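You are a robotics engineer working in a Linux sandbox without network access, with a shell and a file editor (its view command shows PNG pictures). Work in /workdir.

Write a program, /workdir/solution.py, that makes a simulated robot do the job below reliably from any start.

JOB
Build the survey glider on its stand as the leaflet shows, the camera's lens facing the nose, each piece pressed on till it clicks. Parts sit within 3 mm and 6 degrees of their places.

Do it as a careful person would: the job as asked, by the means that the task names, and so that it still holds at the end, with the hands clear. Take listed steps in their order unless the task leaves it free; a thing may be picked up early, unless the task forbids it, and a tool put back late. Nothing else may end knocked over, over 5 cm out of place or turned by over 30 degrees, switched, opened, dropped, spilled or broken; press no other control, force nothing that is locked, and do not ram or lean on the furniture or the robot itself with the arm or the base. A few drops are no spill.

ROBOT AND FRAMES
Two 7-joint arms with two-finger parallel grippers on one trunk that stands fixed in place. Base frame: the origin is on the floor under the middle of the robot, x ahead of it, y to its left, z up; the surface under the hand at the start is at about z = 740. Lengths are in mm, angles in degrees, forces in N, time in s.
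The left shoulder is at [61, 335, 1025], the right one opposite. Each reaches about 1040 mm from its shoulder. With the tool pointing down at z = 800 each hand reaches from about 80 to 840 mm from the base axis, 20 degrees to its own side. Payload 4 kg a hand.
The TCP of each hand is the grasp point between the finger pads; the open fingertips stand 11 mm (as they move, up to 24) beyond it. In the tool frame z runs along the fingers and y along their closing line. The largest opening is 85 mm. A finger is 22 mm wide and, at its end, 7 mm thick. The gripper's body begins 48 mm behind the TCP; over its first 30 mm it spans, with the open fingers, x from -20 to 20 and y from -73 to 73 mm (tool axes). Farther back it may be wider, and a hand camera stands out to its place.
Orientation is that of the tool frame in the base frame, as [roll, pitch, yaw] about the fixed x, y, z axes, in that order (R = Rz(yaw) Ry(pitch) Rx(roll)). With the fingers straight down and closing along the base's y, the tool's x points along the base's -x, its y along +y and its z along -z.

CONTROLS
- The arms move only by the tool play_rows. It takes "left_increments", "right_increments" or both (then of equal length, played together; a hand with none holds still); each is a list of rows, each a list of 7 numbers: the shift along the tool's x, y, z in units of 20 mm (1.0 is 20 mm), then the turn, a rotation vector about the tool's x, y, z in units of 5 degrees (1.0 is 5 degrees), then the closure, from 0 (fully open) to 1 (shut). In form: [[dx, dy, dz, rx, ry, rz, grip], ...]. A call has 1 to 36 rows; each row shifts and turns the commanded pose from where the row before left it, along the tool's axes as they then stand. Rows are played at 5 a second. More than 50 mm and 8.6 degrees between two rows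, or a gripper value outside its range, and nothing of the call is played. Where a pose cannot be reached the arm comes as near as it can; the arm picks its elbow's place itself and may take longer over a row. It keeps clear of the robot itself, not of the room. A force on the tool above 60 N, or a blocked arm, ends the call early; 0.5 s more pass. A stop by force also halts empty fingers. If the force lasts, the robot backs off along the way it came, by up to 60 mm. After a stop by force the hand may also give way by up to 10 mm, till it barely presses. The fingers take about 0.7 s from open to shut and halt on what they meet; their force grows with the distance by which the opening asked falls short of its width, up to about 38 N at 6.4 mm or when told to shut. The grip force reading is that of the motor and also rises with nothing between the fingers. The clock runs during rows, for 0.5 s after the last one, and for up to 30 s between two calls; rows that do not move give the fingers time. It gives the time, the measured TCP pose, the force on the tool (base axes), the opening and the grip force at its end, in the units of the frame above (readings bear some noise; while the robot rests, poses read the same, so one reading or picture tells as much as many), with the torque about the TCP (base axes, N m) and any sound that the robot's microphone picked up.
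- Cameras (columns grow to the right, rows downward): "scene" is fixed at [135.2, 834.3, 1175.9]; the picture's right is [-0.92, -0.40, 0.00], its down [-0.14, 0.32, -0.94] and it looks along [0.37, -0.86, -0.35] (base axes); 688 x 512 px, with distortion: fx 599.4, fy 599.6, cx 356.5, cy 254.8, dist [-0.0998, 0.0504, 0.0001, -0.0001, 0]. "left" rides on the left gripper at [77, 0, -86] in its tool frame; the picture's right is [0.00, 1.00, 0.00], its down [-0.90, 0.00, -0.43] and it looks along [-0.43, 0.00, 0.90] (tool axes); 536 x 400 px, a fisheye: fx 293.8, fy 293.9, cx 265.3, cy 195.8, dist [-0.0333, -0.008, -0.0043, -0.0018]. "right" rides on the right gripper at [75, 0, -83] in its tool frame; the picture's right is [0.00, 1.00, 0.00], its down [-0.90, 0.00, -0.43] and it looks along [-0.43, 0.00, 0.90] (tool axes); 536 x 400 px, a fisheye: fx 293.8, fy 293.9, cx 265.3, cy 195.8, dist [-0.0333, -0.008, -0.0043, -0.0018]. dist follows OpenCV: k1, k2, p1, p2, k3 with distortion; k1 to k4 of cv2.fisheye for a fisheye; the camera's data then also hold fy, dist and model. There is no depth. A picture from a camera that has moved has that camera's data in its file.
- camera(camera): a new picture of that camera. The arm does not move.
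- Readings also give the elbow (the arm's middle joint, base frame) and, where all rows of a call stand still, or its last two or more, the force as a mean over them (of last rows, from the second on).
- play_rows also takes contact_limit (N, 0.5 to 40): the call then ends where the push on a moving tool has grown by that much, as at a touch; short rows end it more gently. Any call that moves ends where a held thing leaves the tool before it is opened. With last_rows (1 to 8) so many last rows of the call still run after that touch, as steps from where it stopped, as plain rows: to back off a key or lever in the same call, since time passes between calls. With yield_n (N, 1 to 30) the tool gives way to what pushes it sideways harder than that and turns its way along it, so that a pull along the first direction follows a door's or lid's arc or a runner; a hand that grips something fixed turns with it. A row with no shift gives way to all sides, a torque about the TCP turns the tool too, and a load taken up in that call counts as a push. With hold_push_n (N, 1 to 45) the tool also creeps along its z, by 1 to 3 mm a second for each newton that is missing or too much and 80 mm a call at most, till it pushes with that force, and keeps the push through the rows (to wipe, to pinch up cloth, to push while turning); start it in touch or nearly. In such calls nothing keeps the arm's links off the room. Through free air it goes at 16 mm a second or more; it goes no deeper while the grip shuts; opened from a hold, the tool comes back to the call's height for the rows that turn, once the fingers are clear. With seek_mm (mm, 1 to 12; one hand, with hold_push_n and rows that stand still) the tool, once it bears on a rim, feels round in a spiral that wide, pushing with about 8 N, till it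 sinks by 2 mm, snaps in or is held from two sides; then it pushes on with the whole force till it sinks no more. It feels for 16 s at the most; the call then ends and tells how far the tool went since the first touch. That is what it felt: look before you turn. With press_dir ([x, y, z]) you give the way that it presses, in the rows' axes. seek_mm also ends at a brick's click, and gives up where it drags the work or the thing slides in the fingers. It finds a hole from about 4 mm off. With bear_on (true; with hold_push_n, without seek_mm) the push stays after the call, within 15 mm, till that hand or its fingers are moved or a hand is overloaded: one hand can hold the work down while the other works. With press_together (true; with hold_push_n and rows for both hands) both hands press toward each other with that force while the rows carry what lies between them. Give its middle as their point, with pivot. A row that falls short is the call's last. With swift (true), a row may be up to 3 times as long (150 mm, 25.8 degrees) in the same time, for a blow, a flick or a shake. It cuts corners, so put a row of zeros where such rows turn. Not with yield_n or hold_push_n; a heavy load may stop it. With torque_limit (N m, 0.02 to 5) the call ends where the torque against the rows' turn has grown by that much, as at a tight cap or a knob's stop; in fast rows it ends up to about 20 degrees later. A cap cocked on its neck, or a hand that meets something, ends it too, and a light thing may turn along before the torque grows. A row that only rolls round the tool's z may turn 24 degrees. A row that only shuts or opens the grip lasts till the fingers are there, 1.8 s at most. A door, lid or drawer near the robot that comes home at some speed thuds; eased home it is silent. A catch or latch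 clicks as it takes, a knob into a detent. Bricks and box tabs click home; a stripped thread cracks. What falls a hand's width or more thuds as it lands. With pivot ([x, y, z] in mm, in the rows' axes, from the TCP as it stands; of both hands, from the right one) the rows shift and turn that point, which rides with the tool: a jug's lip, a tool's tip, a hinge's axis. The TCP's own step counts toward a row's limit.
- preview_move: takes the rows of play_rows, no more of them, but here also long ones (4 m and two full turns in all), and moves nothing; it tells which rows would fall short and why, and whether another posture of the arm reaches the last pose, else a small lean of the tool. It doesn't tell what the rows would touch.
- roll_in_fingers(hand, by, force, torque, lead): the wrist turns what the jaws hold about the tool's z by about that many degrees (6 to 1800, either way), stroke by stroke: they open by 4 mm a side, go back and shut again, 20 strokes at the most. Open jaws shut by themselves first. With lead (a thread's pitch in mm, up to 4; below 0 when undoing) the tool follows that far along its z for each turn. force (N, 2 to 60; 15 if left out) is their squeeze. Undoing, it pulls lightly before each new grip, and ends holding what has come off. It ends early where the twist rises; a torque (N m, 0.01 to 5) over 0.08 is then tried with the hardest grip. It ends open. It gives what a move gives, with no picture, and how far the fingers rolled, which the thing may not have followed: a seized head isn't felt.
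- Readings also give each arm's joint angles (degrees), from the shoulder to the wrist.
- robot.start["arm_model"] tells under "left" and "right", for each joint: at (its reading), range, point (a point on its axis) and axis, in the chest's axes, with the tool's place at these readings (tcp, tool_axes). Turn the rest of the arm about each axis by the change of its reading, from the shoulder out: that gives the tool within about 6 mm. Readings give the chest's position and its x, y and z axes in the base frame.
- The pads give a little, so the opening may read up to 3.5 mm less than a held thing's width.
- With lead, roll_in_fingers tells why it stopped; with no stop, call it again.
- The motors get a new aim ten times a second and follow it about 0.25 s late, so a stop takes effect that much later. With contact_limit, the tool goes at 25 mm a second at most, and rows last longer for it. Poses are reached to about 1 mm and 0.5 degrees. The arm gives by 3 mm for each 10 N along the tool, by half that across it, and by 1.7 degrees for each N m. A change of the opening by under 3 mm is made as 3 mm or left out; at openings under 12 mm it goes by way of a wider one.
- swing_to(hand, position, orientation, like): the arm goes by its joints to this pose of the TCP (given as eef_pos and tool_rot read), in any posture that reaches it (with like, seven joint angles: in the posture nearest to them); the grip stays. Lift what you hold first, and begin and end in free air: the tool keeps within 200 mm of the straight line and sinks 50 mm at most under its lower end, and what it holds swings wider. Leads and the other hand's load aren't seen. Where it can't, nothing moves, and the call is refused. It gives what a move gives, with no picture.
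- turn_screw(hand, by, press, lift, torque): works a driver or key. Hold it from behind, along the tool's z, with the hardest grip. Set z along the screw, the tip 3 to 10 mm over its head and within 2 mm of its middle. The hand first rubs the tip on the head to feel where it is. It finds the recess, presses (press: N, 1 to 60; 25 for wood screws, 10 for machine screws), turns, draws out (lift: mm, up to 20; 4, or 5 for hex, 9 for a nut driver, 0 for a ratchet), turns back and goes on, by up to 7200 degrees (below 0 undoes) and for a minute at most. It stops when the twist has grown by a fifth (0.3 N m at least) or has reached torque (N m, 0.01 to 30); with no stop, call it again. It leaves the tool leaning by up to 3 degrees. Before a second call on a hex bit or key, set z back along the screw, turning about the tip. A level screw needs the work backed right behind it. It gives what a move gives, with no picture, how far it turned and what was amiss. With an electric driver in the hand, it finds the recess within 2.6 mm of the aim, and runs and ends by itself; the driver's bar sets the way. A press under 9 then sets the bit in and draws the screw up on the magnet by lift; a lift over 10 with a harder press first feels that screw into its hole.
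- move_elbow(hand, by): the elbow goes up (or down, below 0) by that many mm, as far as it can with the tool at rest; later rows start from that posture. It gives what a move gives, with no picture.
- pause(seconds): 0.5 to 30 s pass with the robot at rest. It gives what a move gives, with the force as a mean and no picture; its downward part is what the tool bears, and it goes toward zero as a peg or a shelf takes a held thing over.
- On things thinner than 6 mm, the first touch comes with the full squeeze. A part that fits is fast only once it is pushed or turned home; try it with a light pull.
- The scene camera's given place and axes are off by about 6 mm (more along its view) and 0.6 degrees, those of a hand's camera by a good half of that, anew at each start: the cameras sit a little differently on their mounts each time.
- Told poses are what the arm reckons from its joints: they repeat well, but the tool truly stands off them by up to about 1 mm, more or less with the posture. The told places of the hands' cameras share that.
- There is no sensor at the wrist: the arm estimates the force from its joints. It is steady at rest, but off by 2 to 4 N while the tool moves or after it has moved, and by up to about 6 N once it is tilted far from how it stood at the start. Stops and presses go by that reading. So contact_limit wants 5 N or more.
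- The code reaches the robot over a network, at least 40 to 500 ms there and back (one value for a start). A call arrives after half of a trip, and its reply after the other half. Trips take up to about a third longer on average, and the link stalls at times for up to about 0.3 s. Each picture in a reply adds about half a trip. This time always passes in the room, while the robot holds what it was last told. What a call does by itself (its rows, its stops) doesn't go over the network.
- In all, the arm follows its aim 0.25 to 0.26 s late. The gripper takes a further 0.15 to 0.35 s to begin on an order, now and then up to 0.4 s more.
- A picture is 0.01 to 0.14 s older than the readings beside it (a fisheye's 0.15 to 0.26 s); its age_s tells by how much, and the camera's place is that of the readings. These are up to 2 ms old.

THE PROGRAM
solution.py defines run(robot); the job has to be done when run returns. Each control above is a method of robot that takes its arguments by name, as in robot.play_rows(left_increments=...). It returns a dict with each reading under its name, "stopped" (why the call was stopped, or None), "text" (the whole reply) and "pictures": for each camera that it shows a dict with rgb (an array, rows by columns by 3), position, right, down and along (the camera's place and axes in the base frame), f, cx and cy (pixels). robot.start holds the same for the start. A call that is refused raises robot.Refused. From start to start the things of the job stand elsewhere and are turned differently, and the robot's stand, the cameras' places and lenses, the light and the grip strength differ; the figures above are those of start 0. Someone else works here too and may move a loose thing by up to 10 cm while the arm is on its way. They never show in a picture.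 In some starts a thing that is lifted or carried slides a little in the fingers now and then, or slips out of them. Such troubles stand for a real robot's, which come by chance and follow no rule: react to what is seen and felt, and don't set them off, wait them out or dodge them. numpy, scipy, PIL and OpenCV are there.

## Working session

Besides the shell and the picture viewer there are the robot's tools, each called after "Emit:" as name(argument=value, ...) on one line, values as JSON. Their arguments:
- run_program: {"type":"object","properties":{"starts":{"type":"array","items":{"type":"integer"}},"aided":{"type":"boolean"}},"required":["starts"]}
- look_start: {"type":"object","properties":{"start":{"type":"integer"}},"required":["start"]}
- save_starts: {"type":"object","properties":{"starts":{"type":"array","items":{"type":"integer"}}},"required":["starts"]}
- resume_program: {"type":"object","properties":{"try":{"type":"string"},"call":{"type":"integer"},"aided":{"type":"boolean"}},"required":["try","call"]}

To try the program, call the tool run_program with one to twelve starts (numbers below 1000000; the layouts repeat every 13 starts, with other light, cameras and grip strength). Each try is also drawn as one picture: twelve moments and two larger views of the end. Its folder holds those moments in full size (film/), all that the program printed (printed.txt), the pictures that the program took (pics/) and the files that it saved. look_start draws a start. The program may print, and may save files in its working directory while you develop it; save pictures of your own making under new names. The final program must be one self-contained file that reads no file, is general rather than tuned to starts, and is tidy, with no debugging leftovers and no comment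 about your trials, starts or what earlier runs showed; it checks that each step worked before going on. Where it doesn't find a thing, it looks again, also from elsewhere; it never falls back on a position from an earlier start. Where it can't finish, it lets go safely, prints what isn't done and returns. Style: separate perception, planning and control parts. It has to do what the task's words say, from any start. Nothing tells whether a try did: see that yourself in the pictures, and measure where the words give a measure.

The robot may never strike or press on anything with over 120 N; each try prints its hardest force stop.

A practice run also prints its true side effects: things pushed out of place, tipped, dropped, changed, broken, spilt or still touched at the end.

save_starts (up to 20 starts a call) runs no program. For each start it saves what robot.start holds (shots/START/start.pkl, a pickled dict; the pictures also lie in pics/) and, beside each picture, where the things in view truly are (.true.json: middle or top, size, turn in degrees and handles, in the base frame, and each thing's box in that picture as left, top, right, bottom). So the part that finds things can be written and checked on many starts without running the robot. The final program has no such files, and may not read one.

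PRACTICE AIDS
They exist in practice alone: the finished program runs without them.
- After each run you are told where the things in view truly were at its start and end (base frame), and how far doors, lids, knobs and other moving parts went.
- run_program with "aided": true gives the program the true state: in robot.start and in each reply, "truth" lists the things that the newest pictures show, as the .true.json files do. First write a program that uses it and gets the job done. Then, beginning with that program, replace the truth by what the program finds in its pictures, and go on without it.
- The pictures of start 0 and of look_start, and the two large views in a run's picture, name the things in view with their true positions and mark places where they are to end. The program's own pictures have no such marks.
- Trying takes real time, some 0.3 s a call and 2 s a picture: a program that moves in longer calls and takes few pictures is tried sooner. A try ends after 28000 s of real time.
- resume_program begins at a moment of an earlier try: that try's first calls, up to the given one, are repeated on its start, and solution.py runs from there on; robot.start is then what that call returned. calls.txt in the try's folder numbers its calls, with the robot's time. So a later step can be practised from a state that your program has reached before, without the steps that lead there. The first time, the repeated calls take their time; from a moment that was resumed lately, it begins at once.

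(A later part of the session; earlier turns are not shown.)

View /workdir/v/a.png

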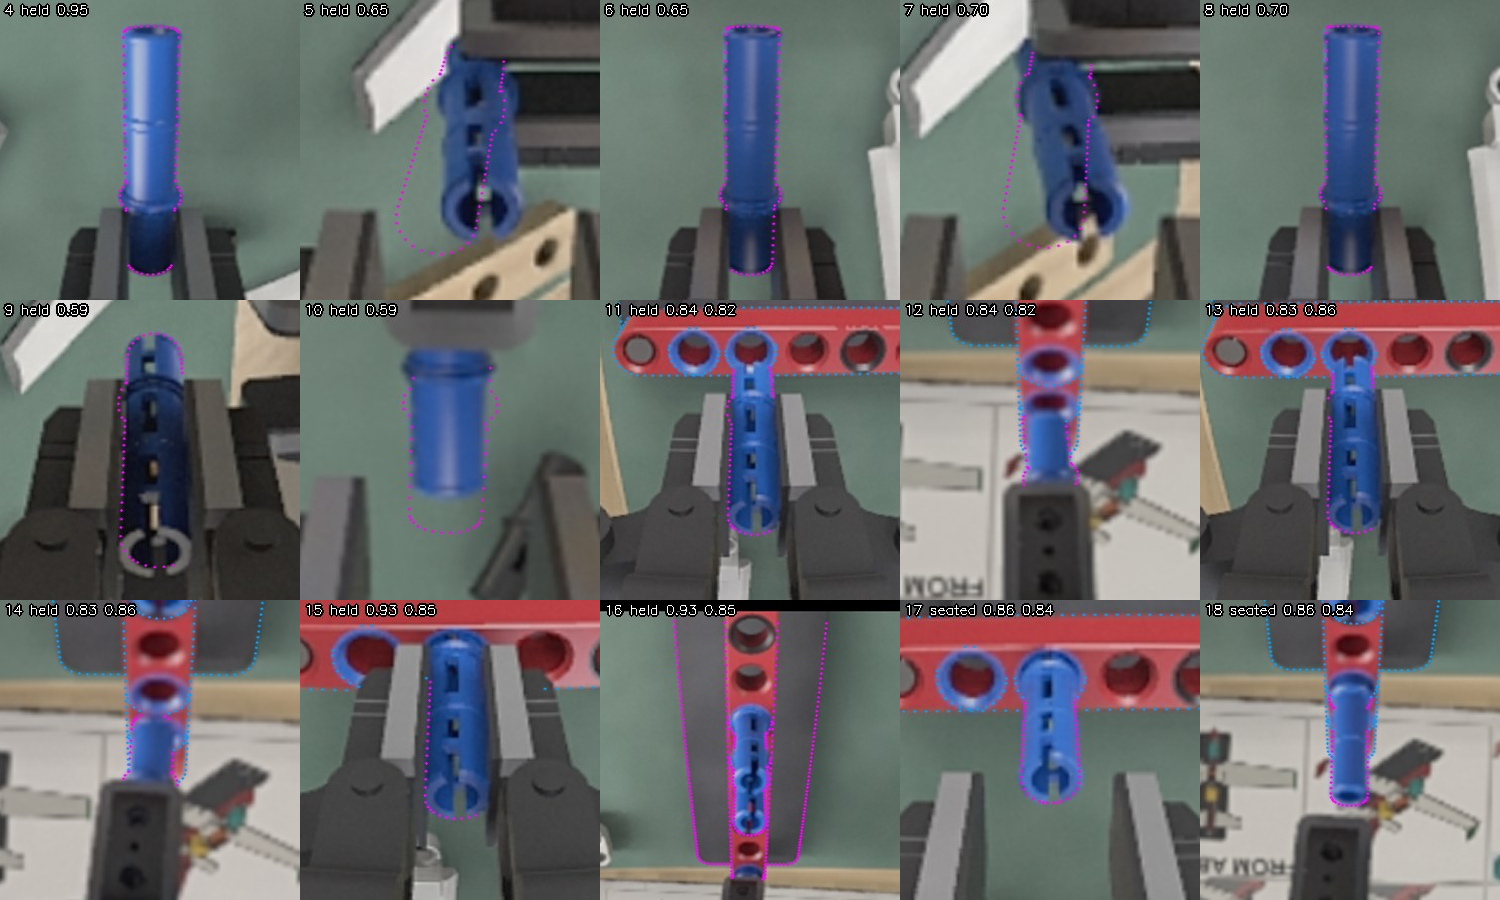

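```bash
cd /workdir; cat src/c_vision.py src/c2_search.py; ls runs/013_start3/pics | head -5; ls runs/013_start3/pics | wc -l; df -h /workdir | tail -1
```

```text
# ======================================================================================================
# Perception: pictures, colours and outline fitting
# ======================================================================================================

BOARD_GREEN = np.array([81.0, 100.0, 88.7], np.float32)


def board_colour(rgb):
    """The colour of the board in a picture, or None if it shows too little of it."""
    small = cv2.resize(rgb, None, fx=0.25, fy=0.25, interpolation=cv2.INTER_AREA).reshape(-1, 3) + 4.0
    red, blue = np.log(small[:, 0] / small[:, 1]), np.log(small[:, 2] / small[:, 1])
    green = (red < -0.03) & (red > -0.55) & (blue < 0.03) & (blue > -0.45) & (small[:, 1] > 35)
    return np.median(small[green], 0) if green.mean() > 0.03 else None


def likeness(colour, rgb):
    """How much (0 to 1) balanced pixels look like one of the kit's colours."""
    a, b = np.log(rgb[..., 0] / rgb[..., 1]), np.log(rgb[..., 2] / rgb[..., 1])
    light = np.log(rgb.max(-1) / BOARD_GREEN[1])
    if colour == "blue":
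        return ramp(b, 0.12, 0.3) * ramp(b - a, 0.25, 0.5)
    if colour == "red":
        return ramp(a, 0.15, 0.35) * ramp(b + 0.25 * a, -0.15, 0.0)
    if colour == "orange":
        return ramp(a, 0.3, 0.45) * ramp(-b - 0.25 * a, 0.0, 0.2)
    if colour == "yellow":
        return ramp(-b, 0.45, 0.7) * ramp(a, 0.48, 0.36)
    if colour == "teal":
        return ramp(-a, 0.35, 0.55) * ramp(np.abs(b + 0.02), 0.27, 0.17)
    if colour == "green":
        return ramp(-a, 0.28, 0.42) * ramp(-b, 0.2, 0.32)
    if colour == "board":
        return ramp(-a, 0.04, 0.14) * ramp(-a, 0.6, 0.45) * ramp(b, 0.12, 0.02)
    if colour == "wood":
        return ramp(a, 0.0, 0.08) * ramp(a - b, 0.12, 0.25) * ramp(a, 0.5, 0.38)
    neutral = ramp(a, -0.17, -0.07) * ramp(a - b, 0.33, 0.2) * ramp(b - a, 0.4, 0.25)
    if colour == "white":
        return neutral * ramp(light, -0.3, 0.5)
    if colour == "grey":
        return np.maximum(neutral * ramp(light, 1.0, 0.6), ramp(light, -0.9, -1.3))
    return np.maximum(neutral * ramp(light, 0.5, 0.2), ramp(light, -0.9, -1.3))


def pixel_grid(size):
    return np.stack(np.meshgrid(np.arange(size[1]), np.arange(size[0])), -1).astype(float)


class View:
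    """A hand camera's fisheye picture, balanced on the board's green.

    mount is the camera's pose in the tool frame; hands are the (shape, pose) of the hands that may hide things.
    """

    def __init__(self, picture, tool, mount, green, hands=()):
        self.rgb = (picture["rgb"].astype(np.float32) + 4) * (BOARD_GREEN / green).astype(np.float32)
        self.focal = np.array([picture["f"], picture["fy"]])
        self.middle = np.array([picture["cx"], picture["cy"]])
        self.bend = np.asarray(picture["dist"], float)
        self.tool, self.mount, self.hands, self.maps = tool, mount, list(hands), {}

    @property
    def camera(self):
        return self.tool @ self.mount

    @property
    def eye(self):
        return self.camera[:3, 3]

    def seen_from(self, tool, hands):
        """The same picture, taken to be made with the hand elsewhere."""
        view = copy.copy(self)
        view.tool, view.hands = tool, hands
        return view

    def project(self, points):
        local = apply(inverse(self.camera), points)
        off = np.maximum(np.hypot(local[..., 0], local[..., 1]), 1e-9)
        theta = np.minimum(np.arctan2(off, local[..., 2]), 1.35)
        bent = theta * np.polyval([*self.bend[::-1], 1], theta ** 2)
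        return local[..., :2] * (bent / off)[..., None] * self.focal + self.middle

    def ground(self, pixels, height):
        """Where the rays through pixels meet a level plane; far away for those that don't."""
        off = (pixels - self.middle) / self.focal
        theta = np.linspace(0, 1.35, 200)
        theta = np.interp(np.linalg.norm(off, axis=-1), theta * np.polyval([*self.bend[::-1], 1], theta ** 2), theta)
        rays = np.concatenate([unit(off) * np.sin(theta)[..., None], np.cos(theta)[..., None]], -1)
        rays = rays @ self.camera[:3, :3].T
        return self.eye + rays * (height - self.eye[2]) / np.minimum(rays[..., 2:], -1e-3)

    def patch(self, solid, place):
        """The polygon that a solid covers in the picture."""
        points = apply(place, solid.skin if solid.radius > 60 else solid.corners)
        return cv2.convexHull(self.project(points).astype(np.float32))[:, 0]

    def uncovered(self, things, margin=2):
        """The mask of the pixels that show neither a hand nor one of these (shape, pose)."""
        pixels = pixel_grid(self.rgb.shape)
        mask = self.shows(pixels).astype(np.uint8)
        for shape, place in [*things, *self.hands]:
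            for solid in shape.solids:
                if (apply(place, solid.centre) - self.eye) @ self.camera[:3, 2] > 15:
                    cv2.fillConvexPoly(mask, self.patch(solid, place).round().astype(np.int32), 0)
        return cv2.erode(mask, np.ones((2 * margin + 1,) * 2, np.uint8)) > 0

    def alike(self, colour):
        if colour not in self.maps:
            self.maps[colour] = likeness(colour, cv2.GaussianBlur(self.rgb, (0, 0), 0.8)).astype(np.float32)
        return self.maps[colour]

    def shows(self, pixels, margin=4):
        height, width = self.rgb.shape[:2]
        inside = (pixels > margin).all(-1) & (pixels < [width - margin, height - margin]).all(-1)
        return inside & (np.linalg.norm(pixels - self.middle, axis=-1) < 0.53 * width - margin)

    def sample(self, pixels):
        """The colours at a 2-D array of pixels."""
        return cv2.remap(self.rgb, pixels.astype(np.float32), None, cv2.INTER_LINEAR,
                         borderMode=cv2.BORDER_REPLICATE)


@dataclass
class Body:
    """A shape being fitted. It is expected at prior, within slack (mm, then degrees) along the given axes."""
    shape: Shape
    place: np.ndarray
    slack: tuple = (20, 20, 20, 30, 30, 30)
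    axes: np.ndarray = field(default_factory=lambda: np.eye(3))
    pivot: np.ndarray = None
    support: float = 0.0
    evidence: float = 0.0
    seen: float = 0.0
    traces: list = None

    def __post_init__(self):
        self.prior = self.place.copy()
        self.pivot = self.shape.centre if self.pivot is None else np.asarray(self.pivot, float)


def outline(view, shape, place, blockers=()):
    """The visible points of a shape's outline, as a list of (solid, indices into its points)."""
    eye = apply(inverse(place), view.eye)
    found, aims, colours = [], [], []
    for solid in shape.solids:
        if solid.colour is not None:
            facing = np.einsum("ijk,ik->ij", solid.sides, eye - solid.points) > 0
            index = np.nonzero(facing[:, 0] != facing[:, 1])[0]
            index = index[view.shows(view.project(apply(place, solid.points[index])))]
            found.append((solid, index))
            aims.append(solid.points[index] + 0.5 * outward(solid, index, eye))
            colours += [solid.colour] * len(index)
    aims, colours = apply(place, np.vstack(aims)) - view.eye, np.array(colours, str)
    rays, depth = unit(aims), np.linalg.norm(aims, axis=1)
    free = np.ones(len(rays), bool)
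    for other, other_place in [(shape, place), *blockers, *view.hands]:
        there = inverse(other_place)
        other_eye, other_rays = apply(there, view.eye), rays @ there[:3, :3].T
        for solid in other.solids:
            entry = solid.entry(other_eye, other_rays)
            free &= ~((entry < depth - 1) | (np.isfinite(entry) & (colours == solid.colour)))
    splits = np.split(free, np.cumsum([len(index) for _, index in found])[:-1])
    return [(solid, index[keep]) for (solid, index), keep in zip(found, splits) if keep.any()]


def outward(solid, index, eye):
    """Unit vectors across the line of sight that point out of a solid at points of its outline."""
    normal = unit(np.cross(solid.steps[index], solid.points[index] - eye))
    return normal * np.sign((normal * solid.sides[index].sum(1)).sum(1))[:, None]


class Trace:
    """The outline of a body in one view, and the edges of the picture that go with it."""

    def __init__(self, view, body, blockers):
        self.view, self.body = view, body
        self.parts = outline(view, body.shape, body.place, blockers)
        eye = apply(inverse(body.place), view.eye)
        none = [np.zeros((0, 3))]
        self.points = np.vstack(none + [solid.points[index] for solid, index in self.parts])
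        steps = np.vstack(none + [solid.steps[index] for solid, index in self.parts])
        out = np.vstack(none + [outward(solid, index, eye) for solid, index in self.parts])
        self.colours = np.array([solid.colour for solid, index in self.parts for _ in index], str)
        pixels = self.pixels()
        along = self.pixels(steps) - pixels
        self.length = np.linalg.norm(along, axis=1)
        self.normal = unit(along[:, ::-1] * [1, -1])
        self.normal *= np.sign((self.normal * (self.pixels(out) - pixels)).sum(1))[:, None]
        self.edges, self.trust = pixels, np.zeros(len(pixels))

    def pixels(self, aside=0.0):
        return self.view.project(apply(self.body.place, self.points + aside))

    def search(self, reach):
        """Looks across the outline, up to reach pixels, for the edge where the body's colour ends."""
        if not len(self.points):
            return
        pixels, steps = self.pixels(), np.arange(-reach - 4, reach + 5)
        line = pixels[:, None] + steps[:, None] * self.normal[:, None]
        side = (self.normal[:, ::-1] * [0.7, -0.7])[:, None]
        profile = (self.view.sample(line + side) + self.view.sample(line - side)) / 2
        alike = np.zeros(profile.shape[:2])
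        for colour in np.unique(self.colours):
            alike[self.colours == colour] = likeness(colour, profile[self.colours == colour])
        change = np.linalg.norm(profile[:, 2:] - profile[:, :-2], axis=2) / (profile[:, 1:-1].mean(2) + 60)
        before, here, after = change[:, 2:-4], change[:, 3:-3], change[:, 4:-2]
        inner = np.maximum(alike[:, 1:-7], np.maximum(alike[:, 2:-6], alike[:, 3:-5]))
        outer = np.minimum(alike[:, 6:-2], alike[:, 7:-1])
        trust = (here >= before) & (here > after)
        trust = trust * ramp(here, 0.03, 0.14) * ramp(inner - outer, -0.1, 0.6) * (0.25 + 0.75 * inner)
        merit = trust * np.sqrt(here) * np.exp(-0.6 * (steps[4:-4] / reach) ** 2)
        pick = np.arange(len(line)), merit.argmax(1)
        fine = 0.5 * (after[pick] - before[pick]) / np.maximum(2 * here[pick] - before[pick] - after[pick], 1e-6)
        self.edges = pixels + (steps[4:-4][pick[1]] + np.clip(fine, -0.5, 0.5))[:, None] * self.normal
        self.trust = trust[pick]

    def misses(self):
        return ((self.edges - self.pixels()) * self.normal).sum(1)

    def slopes(self, pivot):
        """How the outline moves across itself for a shift of the body and for a turn about a point (base axes)."""
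        points = apply(self.body.place, self.points)
        pixels = self.view.project(points + np.vstack([np.zeros(3), 0.1 * np.eye(3)])[:, None])
        by_shift = 10 * ((pixels[1:] - pixels[0]) * self.normal).sum(-1).T
        return np.hstack([by_shift, np.radians(np.cross(points - pivot, by_shift))])

    def weights(self, spread):
        return self.trust * np.minimum(self.length / 3, 1.5) / ((1 + (self.misses() / spread) ** 2) * (0.3 + spread)) ** 2


def offset(place, prior, pivot=(0, 0, 0)):
    """The shift and turn that lead from a pose to another."""
    return np.r_[apply(prior, pivot) - apply(place, pivot), turn_between(place, prior)]


def fit(bodies, views, blockers=(), reaches=(10, 5, 3, 2), loose=()):
    """Moves the bodies till their outlines lie on the edges in all views, and rates each body.

    loose lists (views, slack): the common mount of these views is fitted too, within that slack about the TCP.
    """
    group = {view: len(bodies) + i for i, (members, _) in enumerate(loose) for view in members}
    mounts = [members[0].mount for members, _ in loose]
    for reach in reaches:
        traces = [(i, Trace(view, body, [*blockers, *[(b.shape, b.place) for b in bodies if b is not body]]))
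                  for i, body in enumerate(bodies) for view in views]
        for spread in (0.7 * reach, 0.35 * reach):
            for _, trace in traces:
                trace.search(reach)
            for _ in range(2):
                stiffness = [np.kron(np.eye(2), b.axes) / np.square(b.slack) @ np.kron(np.eye(2), b.axes.T) for b in bodies]
                stiffness += [np.diag(1 / np.square(slack)) for _, slack in loose]
                matrix = block_diag(*stiffness)
                pull = matrix @ np.concatenate(
                    [offset(b.place, b.prior, b.pivot) for b in bodies]
                    + [offset(np.eye(4), mount @ inverse(members[0].mount)) for mount, (members, _) in zip(mounts, loose)])
                for i, trace in traces:
                    slopes = np.zeros((len(trace.points), len(pull) // 6, 6))
                    slopes[:, i] = trace.slopes(apply(bodies[i].place, bodies[i].pivot))
                    if trace.view in group:
                        tool = trace.view.tool
                        slopes[:, group[trace.view]] = -trace.slopes(tool[:3, 3]) @ np.kron(np.eye(2), tool[:3, :3])
                    slopes = slopes.reshape(-1, len(pull))
                    weighted = slopes.T * trace.weights(spread)
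                    matrix, pull = matrix + weighted @ slopes, pull + weighted @ trace.misses()
                steps = np.linalg.solve(matrix, pull).reshape(-1, 6)
                for body, step in zip(bodies, steps):
                    body.place = shift(step[:3]) @ turn(step[3:], apply(body.place, body.pivot)) @ body.place
                for view, i in group.items():
                    view.mount = shift(steps[i, :3]) @ turn(steps[i, 3:]) @ view.mount
    for i, body in enumerate(bodies):
        rate(body, [trace for j, trace in traces if j == i])


def rate(body, traces):
    """Sets how many pixels of a body's outline are in view, the share of them that lies on edges, and the
    evidence for the body: what lies on edges less what doesn't, with the small second colours counted extra."""
    length = np.concatenate([trace.length for trace in traces])
    colours = np.concatenate([trace.colours for trace in traces])
    agree = np.concatenate([trace.trust * np.exp(-0.5 * (trace.misses() / 1.1) ** 2) for trace in traces])
    body.traces, body.seen = traces, float(length.sum())
    body.support = float(length @ agree / max(body.seen, 1.0))
    body.evidence = float(length * np.where(colours == body.shape.solids[0].colour, 1, 2) @ (agree - 0.35))

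# ======================================================================================================
# Perception: finding things
# ======================================================================================================

def calibrate_on_pads(views):
    """Shifts the common mount of one open hand's views till the finger pads stand where the pictures show them."""
    rest = Shape([solid for i, solid in enumerate(fingers(85).solids) if i not in (0, 5)])
    pads = Body(PADS, np.eye(4), (6, 6, 6, 0.01, 0.01, 0.01))
    fit([pads], [view.seen_from(np.eye(4), [(rest, np.eye(4))]) for view in views], reaches=(20, 12, 6, 3, 2))
    for view in views:
        view.mount = shift(-pads.place[:3, 3]) @ view.mount


def calibrate_on_board(board, view_sets):
    """Turns each hand's mount about the pads till all views agree on the board. Gives the board's pose."""
    body = Body(Shape(BOARD.solids + RACK.solids), board, (5, 5, 0.1, 0.01, 0.01, 2))
    fit([body], sum(view_sets, []), reaches=(6, 4, 3),
        loose=[(views, (0.01, 0.01, 0.01, 0.1, 0.1, 0.1)) for views in view_sets])
    return body.place


def top_view(views, colour, corner, cell, size):
    """A map of the board's plane: for each cell, how much of the views that show it see the colour there (0 to 1)."""
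    cells = np.dstack([pixel_grid(size) * cell + corner, np.full(size, BOARD_TOP)])
    total, weight = np.zeros(size), np.full(size, 1e-3)
    for view in views:
        pixels = view.project(cells).astype(np.float32)
        free = view.uncovered([]).astype(np.float32)
        share = cv2.remap(free, pixels, None, cv2.INTER_NEAREST) * unit(view.eye - cells)[..., 2] ** 4
        total, weight = total + share * cv2.remap(view.alike(colour), pixels, None, cv2.INTER_LINEAR), weight + share
    return (total / weight).astype(np.float32)


def find_board(views):
    """The pose of the board, with x pointing away from the robot, or None."""
    corner, cell = np.array([0.0, -800.0]), 5.0
    green, tried = top_view(views, "board", corner, cell, (320, 220)), []
    for yaw in range(-30, 31, 2):
        points = np.dstack([(pixel_grid((201, 141)) - (70, 100)) * cell, np.zeros((201, 141))])
        inside, near = (over_board(points, turn(Z * yaw), margin) for margin in (-4, 25))
        _, score, _, at = cv2.minMaxLoc(cv2.matchTemplate(green, (2.0 * inside - near).astype(np.float32), cv2.TM_CCORR))
        tried.append((score, shift((*(np.add(at, (70, 100)) * cell + corner), BOARD_TOP)) @ turn(Z * yaw)))
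    board = Body(Shape(BOARD.solids + RACK.solids), max(tried, key=lambda entry: entry[0])[1], (30, 30, 0.01, 0.01, 0.01, 10))
    fit([board], views, reaches=(20, 10, 5, 3))
    return board.place if board.support > 0.2 else None


def find_leaflet(views, board):
    """The pose of the leaflet, which leans on its easel behind the board."""
    across, up = np.meshgrid(np.linspace(-1.15, 1.15, 17), np.linspace(-0.15, 1.15, 11))
    points = np.stack([148 * up, 210 * across, 8 + 257 * up], -1).reshape(-1, 3)
    sign = np.where((np.abs(across) < 1) & (up > 0) & (up < 1), 1.0, -1.0).ravel()
    places = [board @ shift((x, y, TABLE_TOP - BOARD_TOP)) @ turn(Z * yaw) for x in range(130, 280, 15)
              for y in range(-210, 211, 20) for yaw in range(-20, 21, 5)]
    points, scores = np.array([apply(place, points) for place in places]), 0.0
    for view in views:
        paper = (cv2.blur(view.alike("white"), (7, 7)) - 0.35) * view.uncovered([])
        seen = cv2.remap(paper, view.project(points).astype(np.float32), None, cv2.INTER_NEAREST)
        scores = scores + seen @ sign
    leaflet = Body(LEAFLET, places[np.argmax(scores)], (15, 15, 0.01, 0.01, 0.01, 5))
    fit([leaflet], views, reaches=(12, 6, 3))
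    return leaflet.place


def over_board(points, board, margin=0.0):
    return (np.abs(apply(inverse(board), points)[..., :2]) < np.add((150, 390), margin)).all(-1)


def ground_level(points, board, margin=0.0):
    return np.where(over_board(points, board, margin), BOARD_TOP, TABLE_TOP)


def filled(view, colour):
    """The likeness of a view's pixels to a colour, with the beam's holes and rings filled in."""
    size = 15 if colour == "red" else 3
    return cv2.morphologyEx(view.alike(colour), cv2.MORPH_CLOSE, cv2.getStructuringElement(cv2.MORPH_ELLIPSE, (size,) * 2))


def patches(view, colour, free, board):
    """The pixels of each patch of a colour on or near the board."""
    mask = cv2.morphologyEx(((filled(view, colour) > 0.5) & free).astype(np.uint8), cv2.MORPH_OPEN, np.ones((3, 3), np.uint8))
    count, labels, stats, _ = cv2.connectedComponentsWithStats(mask)
    for label in np.nonzero(stats[1:, cv2.CC_STAT_AREA] >= 40)[0] + 1:
        pixels = np.argwhere(labels == label)[:, ::-1]
        points = view.ground(pixels, BOARD_TOP + 8)
        keep = over_board(points, board @ shift(X * 60), 160) & (unit(view.eye - points)[:, 2] > 0.6)
        if keep.sum() >= 40:
            yield pixels[keep]


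def stencils(view, shape, place, zoom):
    """Pictures of a shape, one for each of its colours: +1 on it, -1 just around it. Also their corner's pixel."""
    solids = sorted(shape.solids, key=lambda solid: -np.linalg.norm(apply(place, solid.centre) - view.eye))
    polygons = [view.patch(solid, place) * zoom for solid in solids]
    corner = np.floor(np.vstack(polygons).min(0)) - 3
    size = (np.ceil(np.vstack(polygons).max(0)) + 4 - corner).astype(int)
    covered = np.zeros(size[::-1], np.uint8)
    for polygon in polygons:
        cv2.fillConvexPoly(covered, ((polygon - corner) * 8).round().astype(np.int32), 1, shift=3)
    rim = cv2.dilate(covered, np.ones((5, 5), np.uint8)) - covered
    return (covered - 0.7 * rim).astype(np.float32), corner


def guesses(view, kind, pixels, free, board):
    """Resting poses in which a kind of piece would cover a patch, best first."""
    spot = view.ground(pixels.mean(0), BOARD_TOP + 8)
    size = kind.shape.radius * view.focal[0] / np.linalg.norm(spot - view.eye)
    if not 0.08 * size ** 2 < len(pixels) < 14 * size ** 2:
        return []
    zoom = min(1.0, 30 / size)
    low, high = (pixels.min(0) - 2 * size - 12) * zoom, (pixels.max(0) + 2 * size + 12) * zoom
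    picture = cv2.warpAffine(cv2.GaussianBlur((filled(view, kind.colour) - 0.5) * free, (0, 0), 0.4 / zoom),
                             np.array([[zoom, 0, -low[0]], [0, zoom, -low[1]]]), tuple(np.ceil(high - low).astype(int)))
    found = []
    for rank, up in enumerate(kind.ups):
        rest = shift((*spot[:2], ground_level(spot, board)))
        tried = []
        for yaw in np.linspace(0, 360, 4 * int(np.clip(kind.shape.radius / 5, 6, 18)), endpoint=False):
            place = rest @ turn(Z * yaw) @ kind.resting(up)
            stencil, corner = stencils(view, kind.shape, place, zoom)
            if (np.array(stencil.shape) <= picture.shape).all():
                _, score, _, at = cv2.minMaxLoc(cv2.matchTemplate(picture, stencil, cv2.TM_CCORR))
                middle = apply(place, kind.shape.centre)
                moved = view.ground(view.project(middle) + (at + low - corner) / zoom, middle[2])
                tried.append((2 * score / np.abs(stencil).sum(), yaw, shift(moved - middle) @ place))
        kept = []
        for score, yaw, place in sorted(tried, key=lambda entry: -entry[0]):
            if score > 0.3 and len(kept) < (4 if rank == 0 else 2) and not any(similar(kind, place, p) for _, p in kept):
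                kept.append((score - 0.03 * (rank > 0), place))
        found += kept
    found.sort(key=lambda entry: -entry[0])
    return [place for score, place in found if score > found[0][0] - 0.15]


def similar(kind, a, b):
    """Whether two poses of a piece differ so little that a fit would lead from one to the other."""
    return any(distance < 10 and twist < 35
               for distance, twist in (apart(a @ twin, b, kind.shape.centre) for twin in kind.twins))


def best_views(views, shape, place, count=4):
    """Those of the views that show a placed shape, nearest first."""
    middle = apply(place, shape.centre)
    showing = [view for view in views if view.shows(view.project(middle), 12)]
    return sorted(showing, key=lambda view: np.linalg.norm(middle - view.eye))[:count]


def refine(kind, place, views, blockers, slack=(15, 15, 4, 5, 5, 20)):
    """The fitted body of a piece that lies near a pose."""
    body = Body(kind.shape, place, slack)
    views = best_views(views, kind.shape, place)
    if views:
        fit([body], views, blockers, reaches=(8, 4, 3, 2))
    return body


def end_over_end(kind, place):
    """The pose of a pin with its ends changed over."""
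    return place @ turn(Y * 180, kind.shape.centre)


def remeasure(kind, place, views, blockers):
    """Like refine, but also tries the poses that a fit can't reach: slid along the piece, or a long pin reversed."""
    best = refine(kind, place, views, blockers)
    lengthwise = np.eye(3)[np.ptp(kind.shape.corners, axis=0).argmax()]
    for slide in (10, -10):
        if best.support < 0.7:
            rival = refine(kind, best.place @ shift(slide * lengthwise), views, blockers)
            best = rival if rival.evidence > best.evidence + 3 else best
    if kind is LONG_PIN:
        rival = refine(kind, end_over_end(kind, best.place), views, blockers)
        best = rival if rival.evidence > best.evidence + 3 else best
    return best


def sightings(colour, views, known, board):
    """The patches of a colour that no known (shape, pose) explains, as (view, pixels, free mask), clearest first."""
    confusing = [(shape, place) for shape, place in known if shape in (LEAFLET, STAND.shape) or shape is not RACK
                 and (colour == "dark" or any(solid.colour == colour for solid in shape.solids))]
    found = []
    for view in views:
        free, whole = view.uncovered(confusing), view.uncovered([], 5)
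        for pixels in patches(view, colour, free, board):
            spot = view.ground(pixels.mean(0), BOARD_TOP)
            cut, outside = not whole[pixels[:, 1], pixels[:, 0]].all(), not over_board(spot, board)
            found.append((np.linalg.norm(spot - view.eye) + 200 * cut + 200 * outside, view, pixels, free))
    return [sighting[1:] for sighting in sorted(found, key=lambda sighting: sighting[0])]


def discover(wanted, views, known, board):
    """Finds pieces of one colour beside the known (shape, pose); wanted lists a kind for each piece.

    Gives (kind, body): first the sure finds, then doubtful ones that don't overlap these.
    """
    wanted, sure, doubtful, tried_spots = list(wanted), [], [], []
    for view, pixels, free in sightings(wanted[0].colour, views, known, board):
        while wanted:
            taken = [(kind.shape, body.place) for kind, body in sure]
            free = free & view.uncovered(taken)
            pixels = pixels[free[pixels[:, 1], pixels[:, 0]]]
            spot = view.ground(pixels.mean(0), BOARD_TOP + 8) if len(pixels) >= 40 else None
            if spot is None or sum(np.linalg.norm(spot - tried_spot) < 15 for tried_spot in tried_spots) >= 2:
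                break
            tried_spots.append(spot)
            tried = [(kind, refine(kind, place, views, known + taken)) for kind in KINDS if kind.colour == wanted[0].colour
                     for place in guesses(view, kind, pixels, free, board)]
            kind, body = max(tried, key=lambda entry: entry[1].evidence, default=(None, None))
            if kind not in wanted or body.support < 0.3:
                break
            body = remeasure(kind, body.place, views, known + taken)
            if body.support < 0.62 or not over_board(body.place[:3, 3], board, 20) and body.support < 0.7:
                doubtful += [(kind, body)] * (body.support > 0.42)
                break
            sure.append((kind, body))
            wanted.remove(kind)
    for kind, body in sorted(doubtful, key=lambda entry: -entry[1].evidence):
        if kind in wanted and gap(kind.shape, body.place, [(k.shape, b.place) for k, b in sure]) > -3:
            sure.append((kind, body))
            wanted.remove(kind)
    return sure
141_right.json
141_right.png
143_left.json
143_left.png
144_right.json
296
/dev/vda        252G  1.9G   80G   3% /
```

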